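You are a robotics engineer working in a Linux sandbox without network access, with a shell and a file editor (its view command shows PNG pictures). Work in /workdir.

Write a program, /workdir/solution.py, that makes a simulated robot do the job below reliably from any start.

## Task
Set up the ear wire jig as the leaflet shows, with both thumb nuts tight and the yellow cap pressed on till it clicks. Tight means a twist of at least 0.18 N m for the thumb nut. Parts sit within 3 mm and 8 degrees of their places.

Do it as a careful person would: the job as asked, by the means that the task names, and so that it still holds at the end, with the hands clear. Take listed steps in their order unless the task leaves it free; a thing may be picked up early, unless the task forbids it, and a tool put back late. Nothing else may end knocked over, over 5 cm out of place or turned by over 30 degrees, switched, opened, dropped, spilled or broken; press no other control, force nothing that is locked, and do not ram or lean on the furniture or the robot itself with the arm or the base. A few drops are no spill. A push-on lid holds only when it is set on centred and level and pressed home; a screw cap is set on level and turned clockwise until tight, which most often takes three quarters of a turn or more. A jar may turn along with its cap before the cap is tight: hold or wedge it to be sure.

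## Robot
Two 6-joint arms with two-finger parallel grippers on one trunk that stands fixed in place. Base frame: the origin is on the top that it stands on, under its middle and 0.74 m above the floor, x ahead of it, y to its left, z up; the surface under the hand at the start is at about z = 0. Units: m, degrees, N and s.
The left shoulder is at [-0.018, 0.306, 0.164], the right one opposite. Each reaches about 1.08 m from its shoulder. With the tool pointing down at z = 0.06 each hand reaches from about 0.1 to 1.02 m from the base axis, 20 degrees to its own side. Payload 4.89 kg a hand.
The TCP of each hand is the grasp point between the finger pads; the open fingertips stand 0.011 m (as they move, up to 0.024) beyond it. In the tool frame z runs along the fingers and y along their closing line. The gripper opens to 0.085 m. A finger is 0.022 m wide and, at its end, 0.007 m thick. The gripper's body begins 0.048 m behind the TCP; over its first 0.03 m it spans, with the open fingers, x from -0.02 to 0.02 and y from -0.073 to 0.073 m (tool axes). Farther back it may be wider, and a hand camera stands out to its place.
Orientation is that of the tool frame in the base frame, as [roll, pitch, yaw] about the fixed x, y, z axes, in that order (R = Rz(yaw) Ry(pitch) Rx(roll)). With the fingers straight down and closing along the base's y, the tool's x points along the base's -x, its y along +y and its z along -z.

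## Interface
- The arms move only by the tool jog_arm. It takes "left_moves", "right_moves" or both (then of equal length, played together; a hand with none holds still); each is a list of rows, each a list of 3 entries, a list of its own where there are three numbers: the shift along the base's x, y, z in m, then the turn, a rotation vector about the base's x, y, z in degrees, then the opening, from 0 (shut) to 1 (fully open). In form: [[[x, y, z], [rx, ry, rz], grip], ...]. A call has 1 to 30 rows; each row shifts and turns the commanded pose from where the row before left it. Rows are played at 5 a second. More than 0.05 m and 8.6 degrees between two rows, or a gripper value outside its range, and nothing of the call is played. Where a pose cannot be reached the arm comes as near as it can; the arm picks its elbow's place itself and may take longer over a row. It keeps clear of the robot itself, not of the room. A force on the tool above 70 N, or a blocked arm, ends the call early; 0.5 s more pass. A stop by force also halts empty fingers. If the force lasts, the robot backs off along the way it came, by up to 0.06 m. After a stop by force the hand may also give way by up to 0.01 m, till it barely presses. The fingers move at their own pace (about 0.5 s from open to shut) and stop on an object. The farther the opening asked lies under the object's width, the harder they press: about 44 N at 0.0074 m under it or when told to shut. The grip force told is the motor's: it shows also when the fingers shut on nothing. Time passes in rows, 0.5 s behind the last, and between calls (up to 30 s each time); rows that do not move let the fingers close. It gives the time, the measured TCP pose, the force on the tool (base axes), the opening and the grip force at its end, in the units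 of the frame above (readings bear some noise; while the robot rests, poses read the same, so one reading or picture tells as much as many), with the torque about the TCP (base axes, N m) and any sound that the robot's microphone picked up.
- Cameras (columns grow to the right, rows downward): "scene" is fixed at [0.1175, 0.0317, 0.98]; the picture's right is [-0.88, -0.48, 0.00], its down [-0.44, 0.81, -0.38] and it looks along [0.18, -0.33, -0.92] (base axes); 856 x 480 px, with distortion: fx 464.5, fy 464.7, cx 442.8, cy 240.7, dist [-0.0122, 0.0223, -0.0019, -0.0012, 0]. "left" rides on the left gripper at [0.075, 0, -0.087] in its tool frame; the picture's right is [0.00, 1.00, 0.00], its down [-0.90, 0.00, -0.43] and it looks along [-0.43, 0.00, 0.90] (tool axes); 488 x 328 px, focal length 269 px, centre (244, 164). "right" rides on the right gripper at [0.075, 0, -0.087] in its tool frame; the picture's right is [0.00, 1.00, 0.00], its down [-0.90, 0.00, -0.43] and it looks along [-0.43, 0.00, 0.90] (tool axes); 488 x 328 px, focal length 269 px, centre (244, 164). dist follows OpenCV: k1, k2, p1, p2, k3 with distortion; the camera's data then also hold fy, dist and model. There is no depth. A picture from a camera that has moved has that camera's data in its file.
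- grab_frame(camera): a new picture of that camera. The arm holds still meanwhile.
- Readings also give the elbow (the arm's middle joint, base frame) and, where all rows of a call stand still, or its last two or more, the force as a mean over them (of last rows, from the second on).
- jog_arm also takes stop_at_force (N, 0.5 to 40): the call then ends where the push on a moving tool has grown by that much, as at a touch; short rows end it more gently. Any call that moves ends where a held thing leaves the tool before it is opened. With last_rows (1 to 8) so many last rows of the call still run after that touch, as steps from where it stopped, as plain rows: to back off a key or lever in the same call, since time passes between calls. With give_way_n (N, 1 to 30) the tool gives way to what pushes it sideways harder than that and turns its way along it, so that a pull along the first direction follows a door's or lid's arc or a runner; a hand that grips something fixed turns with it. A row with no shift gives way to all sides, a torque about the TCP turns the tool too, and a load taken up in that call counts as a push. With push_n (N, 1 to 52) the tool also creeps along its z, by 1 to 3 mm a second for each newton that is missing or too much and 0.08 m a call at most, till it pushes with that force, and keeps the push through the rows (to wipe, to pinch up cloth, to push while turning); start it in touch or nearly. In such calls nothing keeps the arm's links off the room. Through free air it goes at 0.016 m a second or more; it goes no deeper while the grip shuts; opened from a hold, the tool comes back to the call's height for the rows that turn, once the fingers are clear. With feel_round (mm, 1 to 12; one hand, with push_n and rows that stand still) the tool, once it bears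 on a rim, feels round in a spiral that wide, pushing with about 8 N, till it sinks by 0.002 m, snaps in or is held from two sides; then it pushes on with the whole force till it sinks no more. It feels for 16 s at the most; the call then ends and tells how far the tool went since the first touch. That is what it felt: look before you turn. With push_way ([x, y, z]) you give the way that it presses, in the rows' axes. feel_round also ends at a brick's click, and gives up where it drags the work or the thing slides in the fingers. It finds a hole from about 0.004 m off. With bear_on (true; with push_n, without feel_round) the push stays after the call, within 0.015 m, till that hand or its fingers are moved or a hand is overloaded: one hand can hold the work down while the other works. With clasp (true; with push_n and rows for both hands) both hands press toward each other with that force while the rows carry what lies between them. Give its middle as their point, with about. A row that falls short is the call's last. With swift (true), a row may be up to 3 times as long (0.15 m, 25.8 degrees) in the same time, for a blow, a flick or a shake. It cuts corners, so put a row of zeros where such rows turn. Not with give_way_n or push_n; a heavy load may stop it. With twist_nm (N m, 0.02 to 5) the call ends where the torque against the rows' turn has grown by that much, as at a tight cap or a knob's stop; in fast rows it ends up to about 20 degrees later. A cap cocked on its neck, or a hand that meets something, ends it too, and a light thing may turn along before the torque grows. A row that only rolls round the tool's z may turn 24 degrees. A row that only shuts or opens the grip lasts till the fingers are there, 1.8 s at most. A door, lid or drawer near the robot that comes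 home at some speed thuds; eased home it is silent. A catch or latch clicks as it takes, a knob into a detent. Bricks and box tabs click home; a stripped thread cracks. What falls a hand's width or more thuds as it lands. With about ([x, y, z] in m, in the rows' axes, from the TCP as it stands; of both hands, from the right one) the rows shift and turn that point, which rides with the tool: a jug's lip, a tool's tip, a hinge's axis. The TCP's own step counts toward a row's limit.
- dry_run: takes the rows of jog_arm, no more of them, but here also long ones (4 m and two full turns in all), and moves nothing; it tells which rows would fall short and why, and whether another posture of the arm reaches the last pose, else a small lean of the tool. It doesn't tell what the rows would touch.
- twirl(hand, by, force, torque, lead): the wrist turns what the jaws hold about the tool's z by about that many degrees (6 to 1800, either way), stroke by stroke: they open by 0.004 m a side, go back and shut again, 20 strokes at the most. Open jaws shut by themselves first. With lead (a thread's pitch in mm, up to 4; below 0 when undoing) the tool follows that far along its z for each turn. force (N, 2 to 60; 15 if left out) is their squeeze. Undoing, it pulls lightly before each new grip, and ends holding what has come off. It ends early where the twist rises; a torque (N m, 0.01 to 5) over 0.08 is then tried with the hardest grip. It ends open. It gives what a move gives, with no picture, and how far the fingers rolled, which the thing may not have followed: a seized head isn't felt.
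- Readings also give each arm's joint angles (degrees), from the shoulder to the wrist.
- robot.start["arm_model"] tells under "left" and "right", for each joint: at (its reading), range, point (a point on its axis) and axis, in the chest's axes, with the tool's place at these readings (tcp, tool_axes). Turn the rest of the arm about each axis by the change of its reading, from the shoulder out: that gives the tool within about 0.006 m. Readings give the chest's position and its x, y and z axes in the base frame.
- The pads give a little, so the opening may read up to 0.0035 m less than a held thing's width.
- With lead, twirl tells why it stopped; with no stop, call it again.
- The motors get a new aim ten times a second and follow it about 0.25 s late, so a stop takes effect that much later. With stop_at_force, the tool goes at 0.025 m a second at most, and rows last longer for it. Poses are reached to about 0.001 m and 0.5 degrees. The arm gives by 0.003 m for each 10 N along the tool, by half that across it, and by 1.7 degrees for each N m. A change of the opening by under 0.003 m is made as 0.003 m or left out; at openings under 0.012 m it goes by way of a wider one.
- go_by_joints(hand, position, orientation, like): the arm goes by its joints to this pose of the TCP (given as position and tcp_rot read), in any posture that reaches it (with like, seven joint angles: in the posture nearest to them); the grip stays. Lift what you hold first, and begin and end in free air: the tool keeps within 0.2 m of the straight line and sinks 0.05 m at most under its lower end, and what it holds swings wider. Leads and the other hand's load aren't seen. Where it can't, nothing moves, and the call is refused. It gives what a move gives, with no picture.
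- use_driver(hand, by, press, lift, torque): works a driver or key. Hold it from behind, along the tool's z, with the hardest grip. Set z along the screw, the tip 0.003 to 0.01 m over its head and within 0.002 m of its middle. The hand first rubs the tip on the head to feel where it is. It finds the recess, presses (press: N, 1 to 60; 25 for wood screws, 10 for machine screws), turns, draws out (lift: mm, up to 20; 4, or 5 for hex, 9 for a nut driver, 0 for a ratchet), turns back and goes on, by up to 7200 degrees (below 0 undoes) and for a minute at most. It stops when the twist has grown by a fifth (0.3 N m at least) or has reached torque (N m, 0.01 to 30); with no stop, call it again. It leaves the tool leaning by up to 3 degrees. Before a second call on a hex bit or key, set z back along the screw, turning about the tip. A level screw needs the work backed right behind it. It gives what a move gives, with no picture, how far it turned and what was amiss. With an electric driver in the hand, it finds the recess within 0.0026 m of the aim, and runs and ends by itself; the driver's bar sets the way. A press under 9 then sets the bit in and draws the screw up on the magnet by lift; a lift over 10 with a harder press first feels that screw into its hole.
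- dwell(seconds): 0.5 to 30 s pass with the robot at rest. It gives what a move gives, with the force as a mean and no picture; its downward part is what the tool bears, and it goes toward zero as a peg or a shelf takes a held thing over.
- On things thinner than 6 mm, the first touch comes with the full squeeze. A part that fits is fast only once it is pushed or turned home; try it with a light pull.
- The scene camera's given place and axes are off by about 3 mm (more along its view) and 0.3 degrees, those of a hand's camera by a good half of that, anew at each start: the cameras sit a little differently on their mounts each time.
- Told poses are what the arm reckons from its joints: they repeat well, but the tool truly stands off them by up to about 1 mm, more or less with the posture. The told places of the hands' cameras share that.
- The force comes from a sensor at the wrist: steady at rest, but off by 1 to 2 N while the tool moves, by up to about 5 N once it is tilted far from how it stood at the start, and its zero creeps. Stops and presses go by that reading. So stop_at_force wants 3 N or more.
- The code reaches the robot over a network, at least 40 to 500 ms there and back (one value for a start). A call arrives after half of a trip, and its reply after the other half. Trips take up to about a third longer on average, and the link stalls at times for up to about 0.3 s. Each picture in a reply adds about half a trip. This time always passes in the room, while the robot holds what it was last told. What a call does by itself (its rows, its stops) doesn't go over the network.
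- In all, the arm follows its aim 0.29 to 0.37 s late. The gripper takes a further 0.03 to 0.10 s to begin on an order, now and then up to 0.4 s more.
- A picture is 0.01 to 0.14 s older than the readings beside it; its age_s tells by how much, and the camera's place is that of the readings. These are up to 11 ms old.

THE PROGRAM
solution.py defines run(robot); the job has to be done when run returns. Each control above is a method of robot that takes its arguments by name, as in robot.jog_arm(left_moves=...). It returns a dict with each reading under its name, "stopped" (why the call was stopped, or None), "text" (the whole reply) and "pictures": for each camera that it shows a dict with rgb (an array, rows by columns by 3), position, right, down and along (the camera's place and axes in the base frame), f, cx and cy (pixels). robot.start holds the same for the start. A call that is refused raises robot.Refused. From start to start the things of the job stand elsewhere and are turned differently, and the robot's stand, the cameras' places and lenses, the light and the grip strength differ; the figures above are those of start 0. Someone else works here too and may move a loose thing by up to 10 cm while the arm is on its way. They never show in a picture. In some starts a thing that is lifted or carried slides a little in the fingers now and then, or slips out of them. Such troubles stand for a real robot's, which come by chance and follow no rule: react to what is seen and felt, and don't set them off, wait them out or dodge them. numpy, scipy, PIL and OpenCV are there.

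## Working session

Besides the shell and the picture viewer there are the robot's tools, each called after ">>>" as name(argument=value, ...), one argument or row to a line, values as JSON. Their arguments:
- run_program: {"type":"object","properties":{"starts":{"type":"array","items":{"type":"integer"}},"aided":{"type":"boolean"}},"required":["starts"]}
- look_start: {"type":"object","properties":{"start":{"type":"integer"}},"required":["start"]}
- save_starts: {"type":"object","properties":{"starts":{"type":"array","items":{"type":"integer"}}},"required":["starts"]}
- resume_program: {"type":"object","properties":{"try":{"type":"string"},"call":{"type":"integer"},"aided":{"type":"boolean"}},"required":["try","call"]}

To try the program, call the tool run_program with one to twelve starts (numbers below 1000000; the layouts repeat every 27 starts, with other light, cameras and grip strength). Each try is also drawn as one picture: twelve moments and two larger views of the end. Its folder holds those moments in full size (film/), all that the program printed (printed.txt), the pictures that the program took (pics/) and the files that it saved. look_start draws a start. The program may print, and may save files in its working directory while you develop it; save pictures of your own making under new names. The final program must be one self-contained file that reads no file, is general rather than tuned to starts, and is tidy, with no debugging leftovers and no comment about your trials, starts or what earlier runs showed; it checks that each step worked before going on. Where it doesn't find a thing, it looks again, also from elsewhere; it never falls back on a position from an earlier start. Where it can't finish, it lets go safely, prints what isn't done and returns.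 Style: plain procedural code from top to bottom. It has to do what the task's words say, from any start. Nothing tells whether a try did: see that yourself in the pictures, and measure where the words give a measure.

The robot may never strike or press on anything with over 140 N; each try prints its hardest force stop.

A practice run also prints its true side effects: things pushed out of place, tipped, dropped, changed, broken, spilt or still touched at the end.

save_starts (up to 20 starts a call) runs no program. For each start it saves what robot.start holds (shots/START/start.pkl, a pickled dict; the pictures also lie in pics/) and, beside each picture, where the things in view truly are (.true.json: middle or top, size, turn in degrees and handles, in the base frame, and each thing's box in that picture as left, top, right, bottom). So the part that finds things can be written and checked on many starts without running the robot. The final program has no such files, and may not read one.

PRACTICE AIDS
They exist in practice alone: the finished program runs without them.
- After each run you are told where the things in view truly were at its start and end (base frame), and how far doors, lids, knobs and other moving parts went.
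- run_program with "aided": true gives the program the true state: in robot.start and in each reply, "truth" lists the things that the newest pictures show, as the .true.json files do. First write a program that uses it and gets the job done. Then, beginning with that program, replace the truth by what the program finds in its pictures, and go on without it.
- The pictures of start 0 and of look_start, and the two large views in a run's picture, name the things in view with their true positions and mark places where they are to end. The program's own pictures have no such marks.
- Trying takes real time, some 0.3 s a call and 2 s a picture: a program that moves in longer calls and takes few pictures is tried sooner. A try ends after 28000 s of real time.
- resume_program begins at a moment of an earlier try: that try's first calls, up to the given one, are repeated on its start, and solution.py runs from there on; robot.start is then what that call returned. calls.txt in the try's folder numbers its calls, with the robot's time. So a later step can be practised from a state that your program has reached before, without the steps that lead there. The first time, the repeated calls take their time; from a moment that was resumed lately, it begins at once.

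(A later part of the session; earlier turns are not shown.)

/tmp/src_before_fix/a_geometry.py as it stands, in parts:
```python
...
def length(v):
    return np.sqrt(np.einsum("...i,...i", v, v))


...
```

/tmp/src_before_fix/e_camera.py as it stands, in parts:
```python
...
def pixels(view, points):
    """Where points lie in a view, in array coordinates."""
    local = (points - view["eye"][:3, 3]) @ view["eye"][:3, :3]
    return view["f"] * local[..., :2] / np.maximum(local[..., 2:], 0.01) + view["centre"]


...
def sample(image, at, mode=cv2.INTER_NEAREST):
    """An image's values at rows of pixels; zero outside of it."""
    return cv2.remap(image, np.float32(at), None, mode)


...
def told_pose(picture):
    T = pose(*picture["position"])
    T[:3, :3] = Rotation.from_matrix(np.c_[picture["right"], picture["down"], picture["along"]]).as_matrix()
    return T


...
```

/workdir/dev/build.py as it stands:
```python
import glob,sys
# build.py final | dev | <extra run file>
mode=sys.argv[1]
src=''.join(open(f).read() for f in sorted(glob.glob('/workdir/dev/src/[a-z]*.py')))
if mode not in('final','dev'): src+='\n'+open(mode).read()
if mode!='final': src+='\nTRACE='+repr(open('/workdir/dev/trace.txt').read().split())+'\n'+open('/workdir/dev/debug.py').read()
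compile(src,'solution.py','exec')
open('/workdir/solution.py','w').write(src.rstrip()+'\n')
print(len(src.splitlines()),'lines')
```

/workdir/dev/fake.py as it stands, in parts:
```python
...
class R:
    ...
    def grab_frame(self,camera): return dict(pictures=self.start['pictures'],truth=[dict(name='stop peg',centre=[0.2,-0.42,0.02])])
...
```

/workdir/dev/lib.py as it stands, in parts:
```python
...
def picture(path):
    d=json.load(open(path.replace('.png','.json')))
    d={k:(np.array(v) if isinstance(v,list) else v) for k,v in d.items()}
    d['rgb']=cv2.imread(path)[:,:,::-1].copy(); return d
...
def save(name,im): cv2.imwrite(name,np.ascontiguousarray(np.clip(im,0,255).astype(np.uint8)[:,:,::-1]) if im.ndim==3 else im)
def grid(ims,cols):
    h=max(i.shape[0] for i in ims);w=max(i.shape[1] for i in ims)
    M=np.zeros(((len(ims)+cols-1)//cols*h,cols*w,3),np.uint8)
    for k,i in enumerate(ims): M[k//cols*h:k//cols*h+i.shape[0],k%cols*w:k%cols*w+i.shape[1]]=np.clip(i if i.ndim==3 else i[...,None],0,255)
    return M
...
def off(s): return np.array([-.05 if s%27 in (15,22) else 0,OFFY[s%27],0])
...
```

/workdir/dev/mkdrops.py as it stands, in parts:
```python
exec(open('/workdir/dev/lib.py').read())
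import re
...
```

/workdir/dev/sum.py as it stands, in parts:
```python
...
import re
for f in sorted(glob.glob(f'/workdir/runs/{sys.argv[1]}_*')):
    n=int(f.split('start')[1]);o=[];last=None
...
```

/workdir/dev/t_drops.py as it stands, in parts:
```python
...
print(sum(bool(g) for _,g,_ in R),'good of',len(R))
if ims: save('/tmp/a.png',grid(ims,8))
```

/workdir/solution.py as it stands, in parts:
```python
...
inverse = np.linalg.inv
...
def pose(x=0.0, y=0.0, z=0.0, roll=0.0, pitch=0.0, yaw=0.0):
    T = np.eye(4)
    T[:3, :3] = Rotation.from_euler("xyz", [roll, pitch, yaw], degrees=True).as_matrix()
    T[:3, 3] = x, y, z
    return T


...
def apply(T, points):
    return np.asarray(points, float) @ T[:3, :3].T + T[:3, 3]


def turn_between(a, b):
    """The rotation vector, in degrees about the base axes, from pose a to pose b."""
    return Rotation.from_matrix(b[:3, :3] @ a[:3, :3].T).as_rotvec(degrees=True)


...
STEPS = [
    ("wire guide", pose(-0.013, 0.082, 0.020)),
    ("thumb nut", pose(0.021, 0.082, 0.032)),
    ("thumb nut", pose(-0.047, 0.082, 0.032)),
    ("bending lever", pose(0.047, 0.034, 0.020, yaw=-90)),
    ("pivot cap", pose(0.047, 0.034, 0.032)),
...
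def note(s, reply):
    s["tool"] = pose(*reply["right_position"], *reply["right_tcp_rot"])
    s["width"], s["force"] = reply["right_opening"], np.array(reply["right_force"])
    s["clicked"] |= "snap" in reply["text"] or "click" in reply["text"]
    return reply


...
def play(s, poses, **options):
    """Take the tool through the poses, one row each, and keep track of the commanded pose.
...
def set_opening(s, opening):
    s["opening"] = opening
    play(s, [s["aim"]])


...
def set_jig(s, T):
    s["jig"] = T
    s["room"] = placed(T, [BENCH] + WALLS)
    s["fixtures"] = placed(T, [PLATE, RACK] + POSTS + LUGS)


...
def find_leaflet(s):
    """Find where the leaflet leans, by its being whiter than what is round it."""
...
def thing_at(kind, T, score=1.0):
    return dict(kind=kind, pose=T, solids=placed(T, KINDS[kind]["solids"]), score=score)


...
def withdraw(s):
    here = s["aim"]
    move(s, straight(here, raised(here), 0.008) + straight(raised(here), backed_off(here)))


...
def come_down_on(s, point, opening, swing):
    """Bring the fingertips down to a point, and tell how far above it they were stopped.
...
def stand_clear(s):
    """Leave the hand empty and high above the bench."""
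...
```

>>> run_program(
  starts=[200,201,202,203,204,205,206,207,208,209],
  aided=false,
)

```text
start 200: the program ran to its end; ended at 1181 s after 481 calls; force stops 0; side effects: none; picture: runs/025_start200/film.png
truly, at the start (base frame, m): large former middle [0.471, -0.761, 0.017], turned 175.0 degrees; small former middle [0.344, -0.309, 0.017], turned -86.0 degrees; stop peg middle [0.233, -0.683, 0.017], turned 24.0 degrees; stop peg middle [0.407, -0.643, 0.017], turned -102.0 degrees; stop peg middle [0.17, -0.625, 0.017], turned 99.0 degrees; wire guide middle [0.163, -0.525, 0.006], turned -158.0 degrees; bending lever middle [0.225, -0.275, 0.013], turned 178.0 degrees; nylon roller middle [0.259, -0.208, 0.007], turned 98.0 degrees; thumb nut middle [0.226, -0.323, 0.008], turned 141.0 degrees; thumb nut middle [0.383, -0.137, 0.008], turned 62.0 degrees; pivot cap middle [0.396, -0.296, 0.008], turned 86.0 degrees; ladybird head middle [0.427, -0.075, 0.006], turned -90.0 degrees; right wing case middle [0.312, -0.063, 0.006], turned -90.0 degrees; ladybird collar middle [0.426, 0.03, 0.006], turned -90.0 degrees; left wing case middle [0.312, 0.033, 0.006], turned -90.0 degrees; ladybird eye middle [0.491, -0.044, 0.007], turned 90.0 degrees
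truly, at the end (base frame, m): large former middle [0.304, -0.514, 0.023], turned 175.0 degrees; small former middle [0.339, -0.48, 0.023], turned -116.0 degrees; stop peg middle [0.304, -0.548, 0.023], turned 128.0 degrees; stop peg middle [0.338, -0.548, 0.023], turned -101.0 degrees; stop peg middle [0.305, -0.446, 0.023], turned 23.0 degrees; wire guide middle [0.317, -0.398, 0.026], turned -90.0 degrees; bending lever middle [0.377, -0.523, 0.033], turned -90.0 degrees; nylon roller middle [0.377, -0.492, 0.039], turned 38.0 degrees; thumb nut middle [0.351, -0.398, 0.039], turned 118.0 degrees; thumb nut middle [0.283, -0.398, 0.039], turned -48.0 degrees; pivot cap middle [0.377, -0.446, 0.04], turned 56.0 degrees; ladybird leg middle [0.444, 0.508, 0.005], turned 0.0 degrees; ladybird leg middle [0.444, 0.461, 0.005], turned 0.0 degrees; ladybird leg middle [0.334, 0.508, 0.005], turned 0.0 degrees; ladybird leg middle [0.334, 0.461, 0.005], turned 0.0 degrees; ladybird feeler middle [0.456, 0.402, 0.005], turned 0.0 degrees
The jig is set up.

start 201: the program ran to its end; ended at 1102 s after 509 calls; force stops 0; side effects: none; picture: runs/025_start201/film.png
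truly, at the start (base frame, m): large former middle [0.462, -0.48, 0.017], turned 144.0 degrees; small former middle [0.205, -0.517, 0.017], turned -37.0 degrees; stop peg middle [0.327, -0.115, 0.017], turned -136.0 degrees; stop peg middle [0.367, -0.422, 0.017], turned 20.0 degrees; wire guide middle [0.435, -0.161, 0.006], turned -98.0 degrees; bending lever middle [0.452, -0.351, 0.013], turned -107.0 degrees; nylon roller middle [0.201, -0.081, 0.007], turned 55.0 degrees; thumb nut middle [0.139, -0.296, 0.008], turned -42.0 degrees; thumb nut middle [0.476, -0.102, 0.008], turned -82.0 degrees; pivot cap middle [0.195, -0.266, 0.008], turned 52.0 degrees; leaflet middle [0.615, -0.31, 0.133], turned -89.0 degrees; ladybird head middle [0.427, 0.125, 0.006], turned -90.0 degrees; ladybird eye middle [0.491, 0.106, 0.007], turned 90.0 degrees; right wing case middle [0.312, 0.137, 0.006], turned -90.0 degrees; ladybird eye middle [0.491, 0.156, 0.007], turned 90.0 degrees; ladybird spot middle [0.491, 0.208, 0.007], turned 90.0 degrees
truly, at the end (base frame, m): large former middle [0.305, -0.314, 0.023], turned 99.0 degrees; small former middle [0.338, -0.28, 0.023], turned -67.0 degrees; stop peg middle [0.339, -0.348, 0.023], turned -74.0 degrees; stop peg middle [0.304, -0.246, 0.023], turned -49.0 degrees; stop peg middle [0.305, -0.348, 0.023], turned 21.0 degrees; wire guide middle [0.317, -0.198, 0.026], turned -90.0 degrees; bending lever middle [0.377, -0.322, 0.033], turned -90.0 degrees; nylon roller middle [0.377, -0.29, 0.039], turned 10.0 degrees; thumb nut middle [0.283, -0.198, 0.039], turned 24.0 degrees; thumb nut middle [0.351, -0.198, 0.039], turned -86.0 degrees; pivot cap middle [0.377, -0.246, 0.04], turned 82.0 degrees; leaflet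 middle [0.63, 0.43, 0.133], turned -90.0 degrees; leaf plaque middle [0.373, 0.43, 0.018], turned -90.0 degrees; leaflet middle [0.615, -0.31, 0.133], turned -89.0 degrees
The jig is set up.

start 202: the program ran to its end; ended at 1322 s after 600 calls; force stops 0; side effects: none; picture: runs/025_start202/film.png
truly, at the start (base frame, m): large former middle [0.418, -0.766, 0.017], turned 164.0 degrees; small former middle [0.458, -0.584, 0.017], turned -13.0 degrees; stop peg middle [0.361, -0.793, 0.017], turned 77.0 degrees; stop peg middle [0.442, -0.491, 0.017], turned 138.0 degrees; stop peg middle [0.242, -0.631, 0.006], turned 92.0 degrees; wire guide middle [0.29, -0.227, 0.006], turned 85.0 degrees; bending lever middle [0.223, -0.365, 0.013], turned -107.0 degrees; nylon roller middle [0.422, -0.189, 0.007], turned 152.0 degrees; thumb nut middle [0.426, -0.3, 0.008], turned 116.0 degrees; thumb nut middle [0.445, -0.413, 0.008], turned 68.0 degrees; pivot cap middle [0.151, -0.144, 0.008], turned 122.0 degrees; ladybird eye middle [0.491, -0.044, 0.007], turned 90.0 degrees; ladybird eye middle [0.491, 0.006, 0.007], turned 90.0 degrees; ladybird head middle [0.427, -0.025, 0.006], turned -90.0 degrees; ladybird spot middle [0.491, 0.058, 0.007], turned 90.0 degrees; ladybird spot middle [0.491, 0.11, 0.007], turned 90.0 degrees
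truly, at the end (base frame, m): large former middle [0.304, -0.464, 0.023], turned -175.0 degrees; small former middle [0.338, -0.43, 0.023], turned -1.0 degrees; stop peg middle [0.339, -0.498, 0.023], turned 17.0 degrees; stop peg middle [0.304, -0.396, 0.023], turned 139.0 degrees; stop peg middle [0.304, -0.498, 0.023], turned -19.0 degrees; wire guide middle [0.318, -0.348, 0.026], turned 90.0 degrees; bending lever middle [0.377, -0.473, 0.033], turned -90.0 degrees; nylon roller middle [0.377, -0.441, 0.039], turned 111.0 degrees; thumb nut middle [0.351, -0.348, 0.039], turned 99.0 degrees; thumb nut middle [0.283, -0.348, 0.039], turned 51.0 degrees; pivot cap middle [0.377, -0.396, 0.04], turned 59.0 degrees
The jig is set up.

start 203: the program ran to its end; ended at 1058 s after 479 calls; force stops 0; side effects: none; picture: runs/025_start203/film.png
truly, at the start (base frame, m): large former middle [0.464, -0.513, 0.017], turned -4.0 degrees; stop peg middle [0.126, -0.244, 0.017], turned 68.0 degrees; stop peg middle [0.489, -0.632, 0.017], turned -48.0 degrees; wire guide middle [0.073, 0.078, 0.006], turned -95.0 degrees; bending lever middle [0.393, -0.432, 0.013], turned 173.0 degrees; nylon roller middle [0.313, 0.054, 0.007], turned 76.0 degrees; thumb nut middle [0.221, -0.136, 0.008], turned 139.0 degrees; thumb nut middle [0.21, -0.215, 0.008], turned 88.0 degrees; pivot cap middle [0.232, 0.035, 0.008], turned 44.0 degrees; ladybird eye middle [0.491, 0.106, 0.007], turned 90.0 degrees; ladybird head middle [0.427, 0.125, 0.006], turned -90.0 degrees; ladybird eye middle [0.491, 0.156, 0.007], turned 90.0 degrees; leaflet middle [0.605, -0.341, 0.133], turned -88.0 degrees; right wing case middle [0.312, 0.137, 0.006], turned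 -90.0 degrees; ladybird spot middle [0.491, 0.208, 0.007], turned 90.0 degrees; ladybird collar middle [0.426, 0.23, 0.006], turned -90.0 degrees
truly, at the end (base frame, m): large former middle [0.304, -0.314, 0.023], turned -49.0 degrees; small former middle [0.339, -0.28, 0.023], turned -102.0 degrees; stop peg middle [0.338, -0.348, 0.023], turned 83.0 degrees; stop peg middle [0.304, -0.246, 0.023], turned -41.0 degrees; stop peg middle [0.304, -0.348, 0.023], turned -33.0 degrees; wire guide middle [0.317, -0.198, 0.026], turned -90.0 degrees; bending lever middle [0.377, -0.323, 0.033], turned -90.0 degrees; nylon roller middle [0.377, -0.291, 0.039], turned 30.0 degrees; thumb nut middle [0.283, -0.198, 0.039], turned 111.0 degrees; thumb nut middle [0.351, -0.198, 0.039], turned 82.0 degrees; pivot cap middle [0.377, -0.246, 0.04], turned -1.0 degrees; leaflet middle [0.63, 0.43, 0.133], turned -90.0 degrees; leaf plaque middle [0.373, 0.43, 0.018], turned -90.0 degrees; ladybird feeler middle [0.456, 0.602, 0.005], turned 0.0 degrees; ladybird feeler middle [0.366, 0.602, 0.005], turned 0.0 degrees; leaflet middle [0.605, -0.341, 0.133], turned -88.0 degrees
The jig is set up.

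start 204: the program ran to its end; ended at 1781 s after 687 calls; force stops 0; side effects: none; picture: runs/025_start204/film.png
truly, at the start (base frame, m): large former middle [0.365, -0.693, 0.017], turned 91.0 degrees; small former middle [0.173, -0.502, 0.017], turned -23.0 degrees; stop peg middle [0.436, -0.563, 0.017], turned 52.0 degrees; stop peg middle [0.36, -0.577, 0.006], turned 86.0 degrees; wire guide middle [0.235, -0.183, 0.006], turned -13.0 degrees; bending lever middle [0.391, -0.379, 0.013], turned -93.0 degrees; nylon roller middle [0.38, -0.174, 0.007], turned -129.0 degrees; thumb nut middle [0.318, -0.207, 0.008], turned 48.0 degrees; thumb nut middle [0.428, -0.191, 0.008], turned -161.0 degrees; pivot cap middle [0.131, -0.262, 0.008], turned -55.0 degrees; ladybird eye middle [0.441, 0.006, 0.007], turned 90.0 degrees; ladybird eye middle [0.441, 0.056, 0.007], turned 90.0 degrees; leaflet middle [0.567, -0.307, 0.133], turned -88.0 degrees; ladybird spot middle [0.441, 0.108, 0.007], turned 90.0 degrees; ladybird head middle [0.377, 0.025, 0.006], turned -90.0 degrees; ladybird spot middle [0.441, 0.16, 0.007], turned 90.0 degrees
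truly, at the end (base frame, m): large former middle [0.254, -0.414, 0.023], turned -108.0 degrees; small former middle [0.288, -0.38, 0.023], turned -9.0 degrees; stop peg middle [0.254, -0.346, 0.023], turned 40.0 degrees; stop peg middle [0.288, -0.448, 0.023], turned 37.0 degrees; stop peg middle [0.254, -0.448, 0.023], turned 116.0 degrees; wire guide middle [0.267, -0.298, 0.026], turned -90.0 degrees; bending lever middle [0.328, -0.423, 0.033], turned -90.0 degrees; nylon roller middle [0.327, -0.392, 0.039], turned -173.0 degrees; thumb nut middle [0.301, -0.298, 0.039], turned 18.0 degrees; thumb nut middle [0.233, -0.298, 0.039], turned 154.0 degrees; pivot cap middle [0.327, -0.346, 0.04], turned -26.0 degrees; leaflet middle [0.58, 0.33, 0.133], turned -90.0 degrees; leaflet middle [0.567, -0.307, 0.133], turned -88.0 degrees; ladybird feeler middle [0.406, 0.502, 0.005], turned 0.0 degrees; ladybird leg middle [0.394, 0.561, 0.005], turned 0.0 degrees
The jig is set up.

start 205: the program ran to its end; ended at 1029 s after 505 calls; force stops 0; side effects: none; picture: runs/025_start205/film.png
truly, at the start (base frame, m): large former middle [0.43, -0.339, 0.017], turned -92.0 degrees; small former middle [0.382, -0.427, 0.017], turned -177.0 degrees; stop peg middle [0.414, -0.605, 0.017], turned 102.0 degrees; stop peg middle [0.138, -0.288, 0.017], turned -61.0 degrees; stop peg middle [0.224, -0.412, 0.017], turned 79.0 degrees; wire guide middle [0.391, 0.031, 0.006], turned 175.0 degrees; bending lever middle [0.461, -0.289, 0.013], turned -90.0 degrees; nylon roller middle [0.294, -0.091, 0.007], turned -137.0 degrees; thumb nut middle [0.435, -0.109, 0.008], turned -134.0 degrees; thumb nut middle [0.214, -0.335, 0.008],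 turned -164.0 degrees; pivot cap middle [0.349, -0.086, 0.008], turned -134.0 degrees; ladybird eye middle [0.491, 0.106, 0.007], turned 90.0 degrees; ladybird head middle [0.427, 0.125, 0.006], turned -90.0 degrees; ladybird eye middle [0.491, 0.156, 0.007], turned 90.0 degrees; ladybird spot middle [0.491, 0.208, 0.007], turned 90.0 degrees; right wing case middle [0.312, 0.137, 0.006], turned -90.0 degrees
truly, at the end (base frame, m): large former middle [0.304, -0.314, 0.023], turned 10.0 degrees; small former middle [0.338, -0.28, 0.023], turned -147.0 degrees; stop peg middle [0.305, -0.348, 0.023], turned 102.0 degrees; stop peg middle [0.338, -0.348, 0.023], turned -31.0 degrees; stop peg middle [0.304, -0.246, 0.023], turned 35.0 degrees; wire guide middle [0.317, -0.198, 0.026], turned 90.0 degrees; bending lever middle [0.378, -0.322, 0.033], turned -90.0 degrees; nylon roller middle [0.378, -0.291, 0.039], turned -166.0 degrees; thumb nut middle [0.351, -0.198, 0.039], turned -151.0 degrees; thumb nut middle [0.283, -0.198, 0.039], turned 143.0 degrees; pivot cap middle [0.377, -0.246, 0.04], turned -163.0 degrees; leaflet middle [0.63, 0.43, 0.133], turned -90.0 degrees; leaflet middle [0.595, -0.34, 0.133], turned -93.0 degrees
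The jig is set up.

start 206: the program ran to its end; ended at 1287 s after 630 calls; force stops 0; side effects: none; picture: runs/025_start206/film.png
truly, at the start (base frame, m): large former middle [0.455, -0.83, 0.017], turned -3.0 degrees; small former middle [0.493, -0.596, 0.017], turned -105.0 degrees; stop peg middle [0.482, -0.516, 0.017], turned -85.0 degrees; stop peg middle [0.218, -0.595, 0.017], turned 24.0 degrees; wire guide middle [0.433, -0.203, 0.006], turned 156.0 degrees; bending lever middle [0.443, -0.481, 0.013], turned -92.0 degrees; nylon roller middle [0.458, -0.317, 0.007], turned 112.0 degrees; thumb nut middle [0.396, -0.305, 0.008], turned -46.0 degrees; thumb nut middle [0.194, -0.53, 0.008], turned 152.0 degrees; pivot cap middle [0.136, -0.304, 0.008], turned -6.0 degrees; ladybird head middle [0.427, -0.075, 0.006], turned -90.0 degrees; right wing case middle [0.312, -0.063, 0.006], turned -90.0 degrees; ladybird collar middle [0.426, 0.03, 0.006], turned -90.0 degrees; ladybird eye middle [0.491, -0.044, 0.007], turned 90.0 degrees; left wing case middle [0.312, 0.033, 0.006], turned -90.0 degrees; ladybird eye middle [0.491, -0.094, 0.007], turned 90.0 degrees
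truly, at the end (base frame, m): large former middle [0.304, -0.514, 0.023], turned 3.0 degrees; small former middle [0.338, -0.48, 0.023], turned -101.0 degrees; stop peg middle [0.305, -0.548, 0.023], turned -115.0 degrees; stop peg middle [0.339, -0.548, 0.023], turned -126.0 degrees; stop peg middle [0.304, -0.446, 0.023], turned 54.0 degrees; wire guide middle [0.317, -0.398, 0.026], turned 90.0 degrees; bending lever middle [0.378, -0.522, 0.033], turned -90.0 degrees; nylon roller middle [0.378, -0.491, 0.039], turned 81.0 degrees; thumb nut middle [0.351, -0.398, 0.039], turned -73.0 degrees; thumb nut middle [0.283, -0.398, 0.039], turned 141.0 degrees; pivot cap middle [0.377, -0.446, 0.04], turned 7.0 degrees; ladybird leg middle [0.334, 0.508, 0.005], turned 0.0 degrees; right wing case middle [0.312, -0.063, 0.006], turned -90.0 degrees; ladybird head middle [0.427, -0.075, 0.006], turned -90.0 degrees
The jig is set up.

start 207: the program ran to its end; ended at 1131 s after 512 calls; force stops 0; side effects: none; picture: runs/025_start207/film.png
truly, at the start (base frame, m): large former middle [0.452, -0.859, 0.017], turned -5.0 degrees; small former middle [0.121, -0.788, 0.017], turned 147.0 degrees; stop peg middle [0.347, -0.945, 0.017], turned -132.0 degrees; stop peg middle [0.206, -0.652, 0.017], turned -28.0 degrees; stop peg middle [0.217, -0.686, 0.017], turned 167.0 degrees; wire guide middle [0.227, -0.392, 0.006], turned 84.0 degrees; bending lever middle [0.427, -0.64, 0.013], turned -96.0 degrees; nylon roller middle [0.439, -0.508, 0.007], turned 30.0 degrees; thumb nut middle [0.191, -0.162, 0.008], turned 31.0 degrees; thumb nut middle [0.368, -0.391, 0.008], turned -66.0 degrees; pivot cap middle [0.247, -0.344,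 0.008], turned -62.0 degrees; ladybird collar middle [0.427, -0.07, 0.006], turned -90.0 degrees; left wing case middle [0.312, -0.067, 0.006], turned -90.0 degrees; ladybird spot middle [0.491, -0.04, 0.007], turned 90.0 degrees; ladybird spot middle [0.491, -0.092, 0.007], turned 90.0 degrees; right wing case middle [0.312, -0.163, 0.006], turned -90.0 degrees
truly, at the end (base frame, m): large former middle [0.304, -0.614, 0.023], turned -5.0 degrees; small former middle [0.338, -0.58, 0.023], turned 87.0 degrees; stop peg middle [0.304, -0.648, 0.023], turned 107.0 degrees; stop peg middle [0.304, -0.546, 0.023], turned 2.0 degrees; stop peg middle [0.338, -0.648, 0.023], turned -162.0 degrees; wire guide middle [0.318, -0.497, 0.026], turned 90.0 degrees; bending lever middle [0.377, -0.622, 0.033], turned -90.0 degrees; nylon roller middle [0.377, -0.59, 0.039], turned 16.0 degrees; thumb nut middle [0.283, -0.498, 0.039], turned -77.0 degrees; thumb nut middle [0.351, -0.498, 0.039], turned -83.0 degrees; pivot cap middle [0.377, -0.546, 0.04], turned -31.0 degrees; right wing case middle [0.312, -0.163, 0.006], turned -90.0 degrees; ladybird head middle [0.427, -0.175, 0.006], turned -90.0 degrees; left wing case middle [0.312, -0.067, 0.006], turned -90.0 degrees; ladybird eye middle [0.491, -0.194, 0.007], turned 90.0 degrees
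The jig is set up.

start 208: the program ran to its end; ended at 1623 s after 817 calls; force stops 0; side effects: none; picture: runs/025_start208/film.png
truly, at the start (base frame, m): large former middle [0.32, -0.69, 0.017], turned 116.0 degrees; small former middle [0.235, -0.651, 0.011], turned 106.0 degrees; stop peg middle [0.368, -0.651, 0.017], turned -32.0 degrees; stop peg middle [0.23, -0.267, 0.006], turned 91.0 degrees; stop peg middle [0.195, -0.361, 0.017], turned -95.0 degrees; wire guide middle [0.182, -0.081, 0.006], turned -161.0 degrees; bending lever middle [0.462, -0.274, 0.013], turned -86.0 degrees; nylon roller middle [0.451, -0.021, 0.007], turned 160.0 degrees; thumb nut middle [0.391, -0.18, 0.008], turned 161.0 degrees; thumb nut middle [0.422, -0.112, 0.008], turned -34.0 degrees; pivot cap middle [0.175, -0.178, 0.008], turned 11.0 degrees; ladybird eye middle [0.491, 0.056, 0.007], turned 90.0 degrees; ladybird head middle [0.427, 0.075, 0.006], turned -90.0 degrees; ladybird eye middle [0.491, 0.106, 0.007], turned 90.0 degrees; ladybird spot middle [0.491, 0.158, 0.007], turned 90.0 degrees; right wing case middle [0.312, 0.087, 0.006], turned -90.0 degrees
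truly, at the end (base frame, m): large former middle [0.305, -0.364, 0.023], turned 70.0 degrees; small former middle [0.338, -0.33, 0.023], turned -116.0 degrees; stop peg middle [0.338, -0.398, 0.023], turned -48.0 degrees; stop peg middle [0.304, -0.398, 0.023], turned -112.0 degrees; stop peg middle [0.304, -0.296, 0.023], turned -95.0 degrees; wire guide middle [0.317, -0.247, 0.026], turned 90.0 degrees; bending lever middle [0.377, -0.372, 0.033], turned -90.0 degrees; nylon roller middle [0.377, -0.34, 0.039], turned -143.0 degrees; thumb nut middle [0.351, -0.248, 0.039], turned 157.0 degrees; thumb nut middle [0.283, -0.248, 0.039], turned -67.0 degrees; pivot cap middle [0.377, -0.296, 0.04], turned -15.0 degrees; leaflet middle [0.63, 0.38, 0.133], turned -90.0 degrees; leaf plaque middle [0.373, 0.38, 0.018], turned -90.0 degrees; leaflet middle [0.613, -0.288, 0.133], turned -93.0 degrees
The jig is set up.

start 209: the program ran to its end; ended at 1269 s after 586 calls; force stops 0; side effects: none; picture: runs/025_start209/film.png
truly, at the start (base frame, m): large former middle [0.168, -0.312, 0.017], turned 84.0 degrees; small former middle [0.416, -0.561, 0.011], turned -90.0 degrees; stop peg middle [0.448, -0.344, 0.017], turned -130.0 degrees; stop peg middle [0.344, -0.634, 0.017], turned 31.0 degrees; stop peg middle [0.438, -0.453, 0.017], turned -7.0 degrees; wire guide middle [0.352, -0.109, 0.006], turned -1.0 degrees; bending lever middle [0.416, 0.031, 0.013], turned 176.0 degrees; nylon roller middle [0.168, -0.258, 0.007], turned 144.0 degrees; thumb nut middle [0.244, -0.014, 0.008], turned -64.0 degrees; thumb nut middle [0.408, -0.067, 0.008], turned -36.0 degrees; pivot cap middle [0.08, 0.003, 0.008], turned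 93.0 degrees; leaflet middle [0.592, -0.303, 0.133], turned -91.0 degrees; ladybird head middle [0.427, 0.125, 0.006], turned -90.0 degrees; ladybird eye middle [0.491, 0.106, 0.007], turned 90.0 degrees; right wing case middle [0.312, 0.137, 0.006], turned -90.0 degrees; ladybird eye middle [0.491, 0.156, 0.007], turned 90.0 degrees
truly, at the end (base frame, m): large former middle [0.304, -0.314, 0.023], turned 99.0 degrees; small former middle [0.339, -0.28, 0.023], turned -18.0 degrees; stop peg middle [0.338, -0.348, 0.023], turned -160.0 degrees; stop peg middle [0.304, -0.348, 0.023], turned 76.0 degrees; stop peg middle [0.304, -0.246, 0.023], turned 23.0 degrees; wire guide middle [0.317, -0.198, 0.026], turned -90.0 degrees; bending lever middle [0.378, -0.323, 0.033], turned -90.0 degrees; nylon roller middle [0.377, -0.291, 0.039], turned 174.0 degrees; thumb nut middle [0.283, -0.198, 0.039], turned -111.0 degrees; thumb nut middle [0.351, -0.198, 0.039], turned -52.0 degrees; pivot cap middle [0.377, -0.246, 0.04], turned -147.0 degrees; leaflet middle [0.63, 0.43, 0.133], turned -90.0 degrees; leaflet middle [0.592, -0.303, 0.133], turned -91.0 degrees
The jig is set up.
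```

```bash
cd /workdir; cp solution.py dev/solution_025.py; head -5 runs/025_start200/calls.txt | cut -c1-300; grep -h twirl runs/025_start200/calls.txt | cut -c1-300; ls runs/025_start200 runs/025_start200/film; cat runs/025_*/calls.txt | sed 's/[0-9.-]\+/N/g' | cut -c1-150 | sort | uniq -c | sort -rn | head -20
```

```text
1 1.2 s dwell
2 5.4 s jog_arm
3 7.4 s jog_arm
4 7.7 s dry_run
5 11.5 s jog_arm
117 250.8 s twirl
123 321.7 s twirl
129 381.2 s twirl
173 519.2 s twirl
179 592.9 s twirl
185 689.7 s twirl
runs/025_start200:
calls.txt
film
film.png
pics
printed.txt
solution.py

runs/025_start200/film:
00_0s.png
01_23s.png
02_46s.png
03_89s.png
04_114s.png
05_148s.png
06_199s.png
07_402s.png
08_593s.png
09_810s.png
10_1001s.png
11_1181s.png
   2950 N N s jog_arm
   1388 N N s dry_run
   1378 N N s grab_frame
     62 N N s twirl
     28 N N s dwell
```

View /workdir/runs/025_start208/film.png

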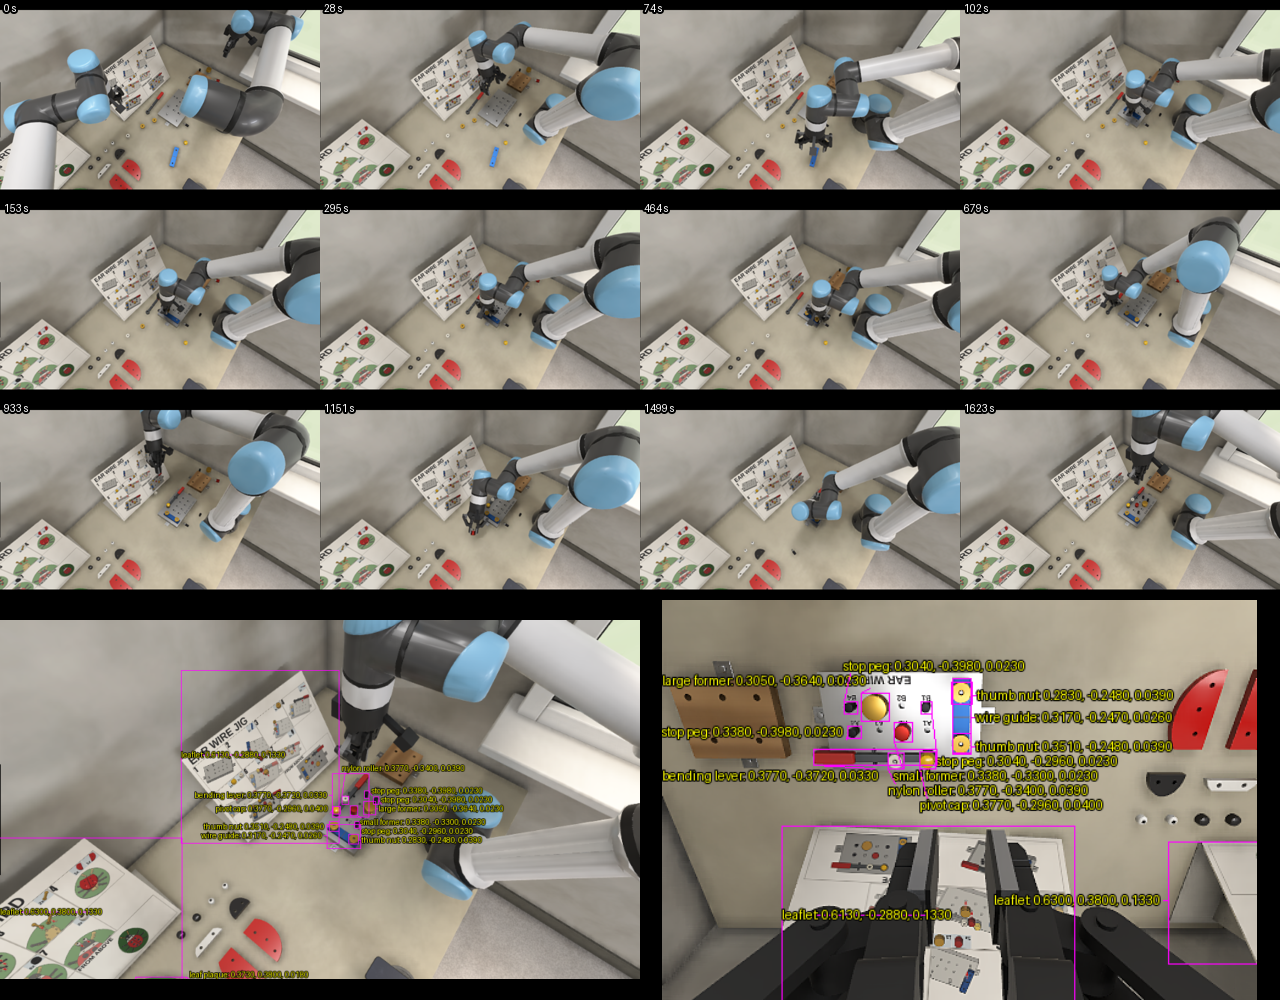

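```bash
cd /workdir && for d in runs/025_*; do echo $d $(grep dwell $d/calls.txt | awk '{print $1}' | tr '\n' ' ') twirls $(grep -c twirl $d/calls.txt) pics $(ls $d/pics/*.png | wc -l) grabs $(grep -c grab $d/calls.txt); done; ls runs/025_start200/pics | head -8; ls runs/025_start200/pics | tail -4; cat runs/025_start200/pics/$(ls runs/025_start200/pics | grep json | tail -1) | tr -d ' \n' | cut -c1-500
```

```text
runs/025_start200 1 479 twirls 6 pics 116 grabs 113
runs/025_start201 1 507 twirls 6 pics 121 grabs 118
runs/025_start202 1 361 598 twirls 6 pics 143 grabs 140
runs/025_start203 1 477 twirls 6 pics 114 grabs 111
runs/025_start204 1 97 685 twirls 8 pics 172 grabs 169
runs/025_start205 1 503 twirls 6 pics 119 grabs 116
runs/025_start206 1 65 404 628 twirls 6 pics 158 grabs 155
runs/025_start207 1 510 twirls 6 pics 124 grabs 121
runs/025_start208 1 148 245 398 705 815 twirls 6 pics 198 grabs 195
runs/025_start209 1 584 twirls 6 pics 143 grabs 140
000_left.json
000_left.png
000_right.json
000_right.png
000_scene.json
000_scene.png
008_right.json
008_right.png
518_right.json
518_right.png
521_right.json
521_right.png
{"position":[0.4289,-0.5487,0.1695],"right":[0.3844,-0.8665,-0.3188],"down":[-0.5874,-0.4959,0.6396],"along":[-0.7122,-0.0585,-0.6995],"f":268.9,"cx":244.0,"cy":164.0,"age_s":0.088}
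```

```bash
cd /workdir && cat > dev/final_views.py <<'E'
# final_views.py RUN : the plate seen from above at the end of each try, from the check_all views
exec(open('dev/lib.py').read())
ims=[]
for d in sorted(glob.glob(f'runs/{sys.argv[1]}_*')):
    k=int(d.split('start')[1]); c=np.array([.33,-.28,.032])+off(k)
    P=sorted(glob.glob(d+'/pics/*_right.png'),key=lambda p:int(os.path.basename(p).split('_')[0]))[-8:]
    best=None
    for p in P[::-1]:
        q=picture(p); v=dict(eye=told_pose(q),f=q['f'],centre=np.array([q['cx'],q['cy']])-.5,image=np.float32(q['rgb']))
        if length(v['eye'][:3,3]-c)>0.24: best=v; break
    x,y=np.mgrid[.085:-.085:230j,.12:-.145:350j]
    im=sample(best['image'],pixels(best,c+np.dstack([x,y,0*x])),cv2.INTER_CUBIC)
    im=np.ascontiguousarray(np.clip(im,0,255).astype(np.uint8)); cv2.putText(im,str(k),(4,18),0,.6,(0,255,255),2); ims.append(im)
save('/tmp/a.png',grid(ims,4))
E
python dev/final_views.py 025; cat > /tmp/b.py <<'E'
exec(open('dev/lib.py').read())
ims=[]
for d in sorted(glob.glob('runs/025_*')):
    C=[l.split() for l in open(d+'/calls.txt')]
    P=sorted(glob.glob(d+'/pics/*_right.png'),key=lambda p:int(os.path.basename(p).split('_')[0]))[1:]
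    G=[int(c[0]) for c in C if c[3]=='grab_frame']
    for n in [int(c[0]) for c in C if c[3]=='dwell'][1:-1]:
        i=max(j for j,g in enumerate(G) if g<n)
        print(d[-3:],n,' '.join(c[3][0] for c in C[n-12:n+6]))
        for j in (i,i+1):
            im=cv2.resize(picture(P[j])['rgb'],(366,246)); cv2.putText(im,f'{d[-3:]} {G[j]}',(4,18),0,.6,(0,255,255),2); ims.append(im)
save('/tmp/b.png',grid(ims,4))
E
python /tmp/b.py
```

```text
202 361 j g d d j g j j j j j d j d j g d j
204 97 d j g d d j g j j j j d j d j g d j
206 65 g d d j j g j j j j j d j d j g d j
206 404 d d j g j j j j j d j d d j g d j g
208 148 g d j g d j g d d j g d j d j g d j
208 245 j g d d j g j j j j j d j d j g d j
208 398 d j j g j j j j j d j d d j g d j g
208 705 d d j g j j j j j d j d d j g d j g
```

View /tmp/a.png

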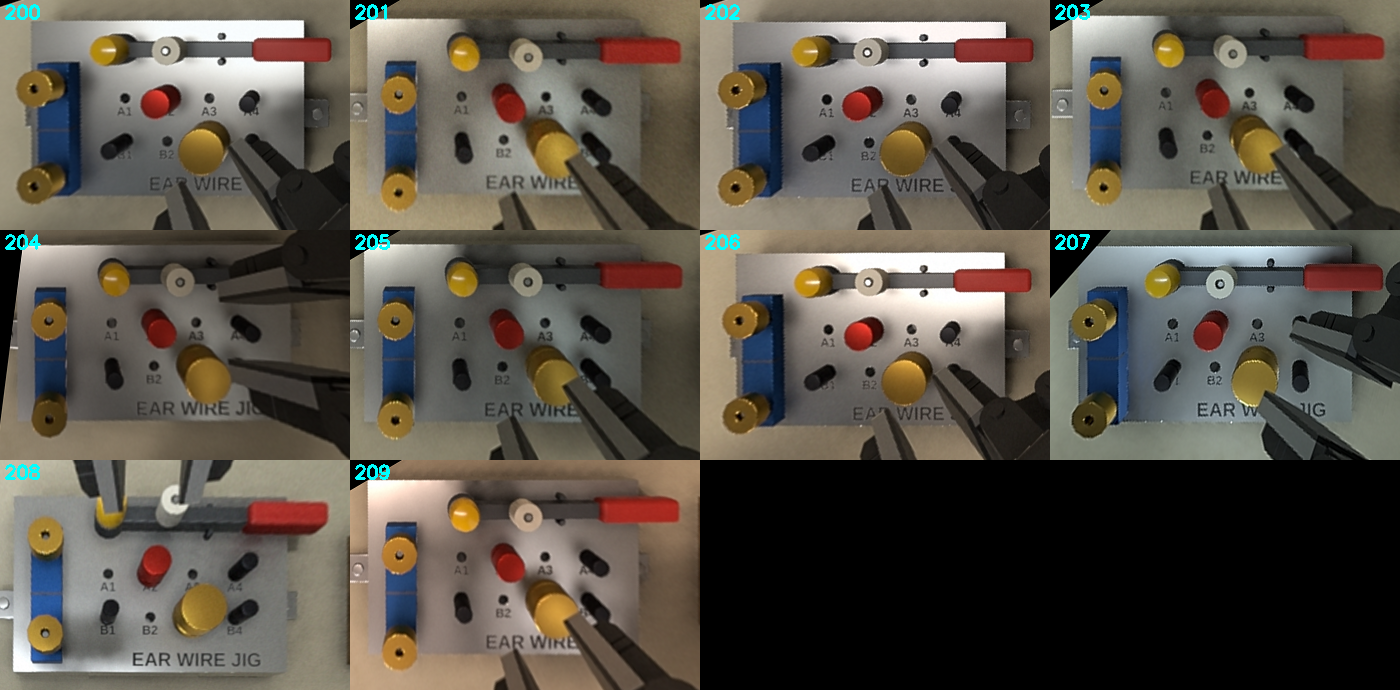

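View /tmp/b.png

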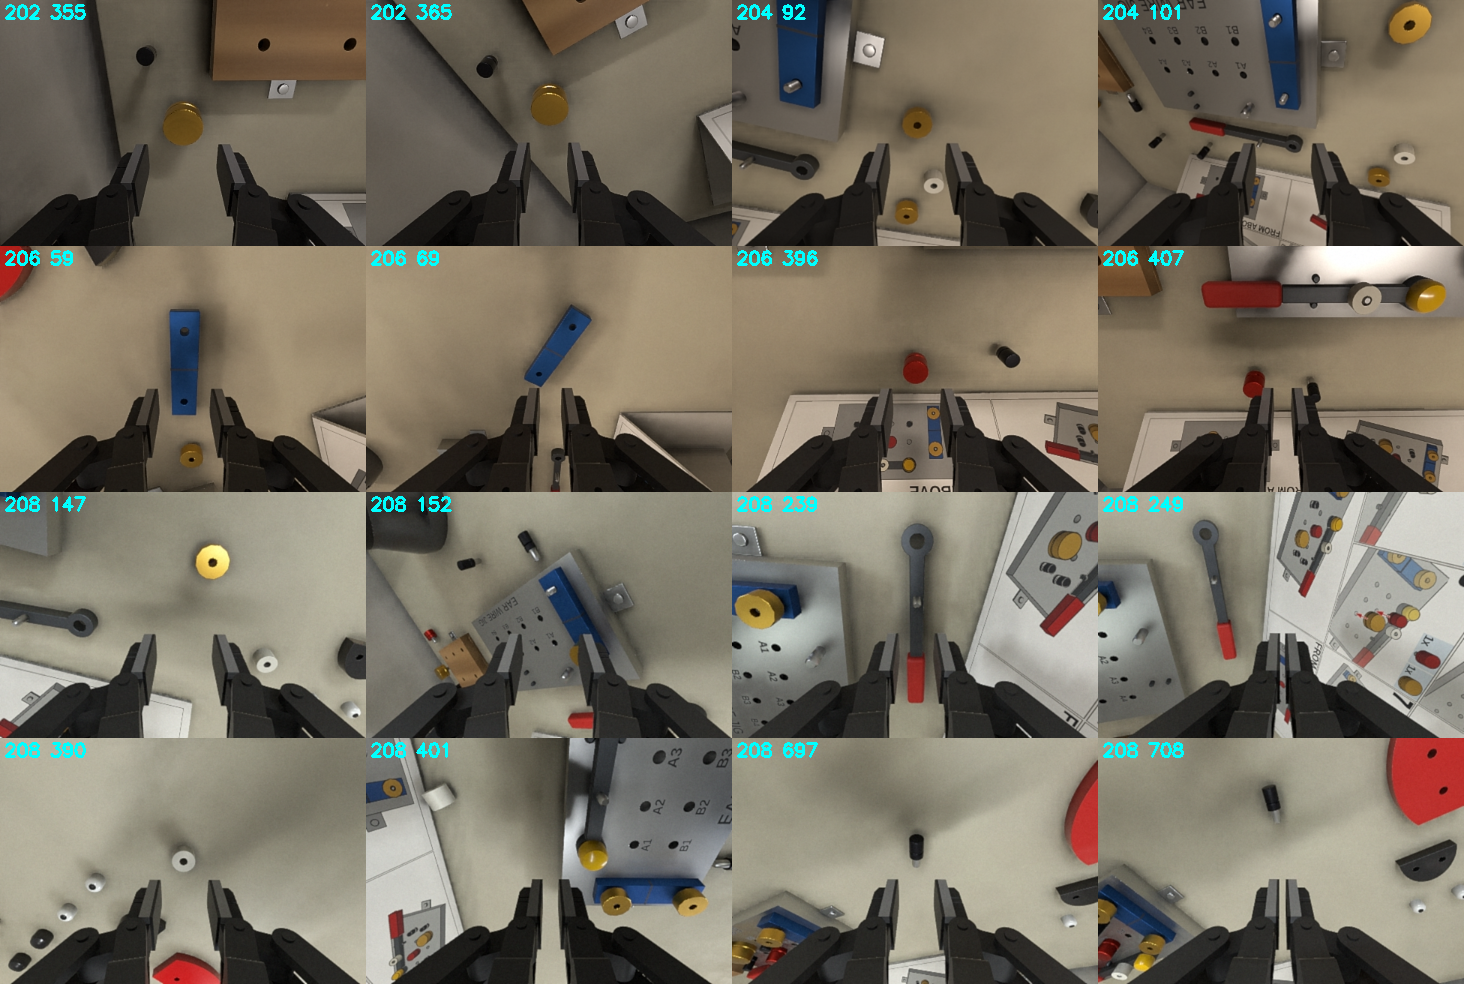

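```bash
cd /workdir && grep -l crack runs/*/log.txt | wc -l; cat > dev/twist_test.py <<'E'
def run(robot):
    s = dict(robot=robot, room=[], leaflet=[], fixtures=[], loose=[], strangers=[], hunches=[], seated=[],
             barred=[], tried=[], held=None, clicked=False, opening=0.034, mount=np.eye(4), turns=itertools.count())
    note(s, robot.dwell(seconds=0.5)); s['aim'] = s['tool']
    s['camera'] = inverse(s['tool']) @ told_pose(robot.grab_frame(camera='right')['pictures']['right'])
    set_jig(s, pose(0.3302, -0.280, 0)); s['seated'] = [thing_at(k, s['jig'] @ T) for k, T in STEPS]
    find_leaflet(s)
    for _, seat in STEPS[1:3]:
        come_down_on(s, apply(s['jig'] @ seat, [0, 0, 0.0095]), 0.034, 45)
        zero = robot.dwell(seconds=1)['right_moment'][2]
        set_opening(s, 0); start = s['tool']; out = []
        for i in range(40):
            play(s, [s['aim'] @ pose(yaw=0.2)])
            r = note(s, robot.dwell(seconds=0.5)); m = r['right_moment'][2] - zero
            out.append((round(float(turn_between(start, s['tool'])[2]), 1), round(m, 2)))
            if m > 0.21: break
        print('grip', r['right_grasp_force'], 'turn, twist', out)
        set_opening(s, 0.036); withdraw(s)
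    stand_clear(s)
E
python dev/build.py dev/twist_test.py
```

```text
0
1890 lines
```

>>> resume_program(
  try="025_start205",
  call=505,
)

```text
start 205: the program ran to its end; ended at 1210 s after 176 calls; force stops 0; side effects: none; picture: runs/026_start205/film.png
truly, at the start (base frame, m): large former middle [0.43, -0.339, 0.017], turned -92.0 degrees; small former middle [0.382, -0.427, 0.017], turned -177.0 degrees; stop peg middle [0.414, -0.605, 0.017], turned 102.0 degrees; stop peg middle [0.138, -0.288, 0.017], turned -61.0 degrees; stop peg middle [0.224, -0.412, 0.017], turned 79.0 degrees; wire guide middle [0.391, 0.031, 0.006], turned 175.0 degrees; bending lever middle [0.461, -0.289, 0.013], turned -90.0 degrees; nylon roller middle [0.294, -0.091, 0.007], turned -137.0 degrees; thumb nut middle [0.435, -0.109, 0.008], turned -134.0 degrees; thumb nut middle [0.214, -0.335, 0.008], turned -164.0 degrees; pivot cap middle [0.349, -0.086, 0.008], turned -134.0 degrees; ladybird eye middle [0.491, 0.106, 0.007], turned 90.0 degrees; ladybird head middle [0.427, 0.125, 0.006], turned -90.0 degrees; ladybird eye middle [0.491, 0.156, 0.007], turned 90.0 degrees; ladybird spot middle [0.491, 0.208, 0.007], turned 90.0 degrees; right wing case middle [0.312, 0.137, 0.006], turned -90.0 degrees
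truly, at the end (base frame, m): large former middle [0.304, -0.314, 0.023], turned 10.0 degrees; small former middle [0.338, -0.28, 0.023], turned -147.0 degrees; stop peg middle [0.305, -0.348, 0.023], turned 102.0 degrees; stop peg middle [0.338, -0.348, 0.023], turned -31.0 degrees; stop peg middle [0.304, -0.246, 0.023], turned 35.0 degrees; wire guide middle [0.317, -0.198, 0.026], turned 90.0 degrees; bending lever middle [0.378, -0.322, 0.033], turned -90.0 degrees; nylon roller middle [0.378, -0.291, 0.039], turned -166.0 degrees; thumb nut middle [0.351, -0.198, 0.039], turned -156.0 degrees; thumb nut middle [0.283, -0.198, 0.039], turned 149.0 degrees; pivot cap middle [0.377, -0.246, 0.04], turned -163.0 degrees; leaflet middle [0.63, 0.43, 0.133], turned -90.0 degrees; leaflet middle [0.595, -0.34, 0.133], turned -93.0 degrees
grip 26.4 turn, twist [(-0.1, -0.08), (-0.5, 0.09), (-0.5, 0.09), (-0.9, 0.14), (-1.0, 0.09), (-1.0, 0.08), (-1.4, 0.09), (-1.4, -0.05), (-1.8, 0.19), (-1.8, 0.16), (-2.2, 0.13), (-2.3, 0.12), (-2.6, 0.0), (-2.7, 0.14), (-3.0, 0.18), (-3.0, 0.02), (-3.4, 0.16), (-3.4, 0.02), (-3.8, -0.02), (-3.8, 0.04), (-4.2, 0.1), (-4.2, 0.1), (-4.5, 0.2), (-4.6, 0.14), (-4.9, 0.06), (-4.9, 0.13), (-5.3, 0.09), (-5.6, 0.12), (-5.6, 0.02), (-5.9, 0.11), (-6.0, 0.07), (-6.3, 0.16), (-6.4, 0.19), (-6.6, 0.17), (-7.0, 0.05), (-7.0, 0.12), (-7.3, 0.23)]
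grip 27.3 turn, twist [(0.0, -0.08), (0.0, 0.04), (-0.4, 0.07), (-0.6, -0.12), (-0.6, -0.1), (-1.2, 0.04), (-1.3, -0.19), (-1.4, -0.1), (-1.8, -0.16), (-1.9, -0.01), (-1.9, 0.02), (-2.4, -0.06), (-2.5, 0.03), (-2.5, -0.11), (-3.2, -0.18), (-3.2, -0.04), (-3.2, -0.03), (-3.8, -0.1), (-3.9, -0.19), (-3.9, -0.13), (-3.9, -0.03), (-4.5, -0.08), (-4.6, -0.04), (-4.6, -0.2), (-4.9, -0.17), (-5.1, -0.05), (-5.3, -0.15), (-5.6, -0.18), (-5.9, -0.09), (-6.0, -0.12), (-6.3, -0.22), (-6.6, -0.17), (-6.6, -0.07), (-6.7, -0.1), (-6.9, -0.17), (-7.1, -0.04), (-7.0, -0.09), (-7.6, -0.04), (-7.6, -0.11), (-7.6, 0.03)]
```

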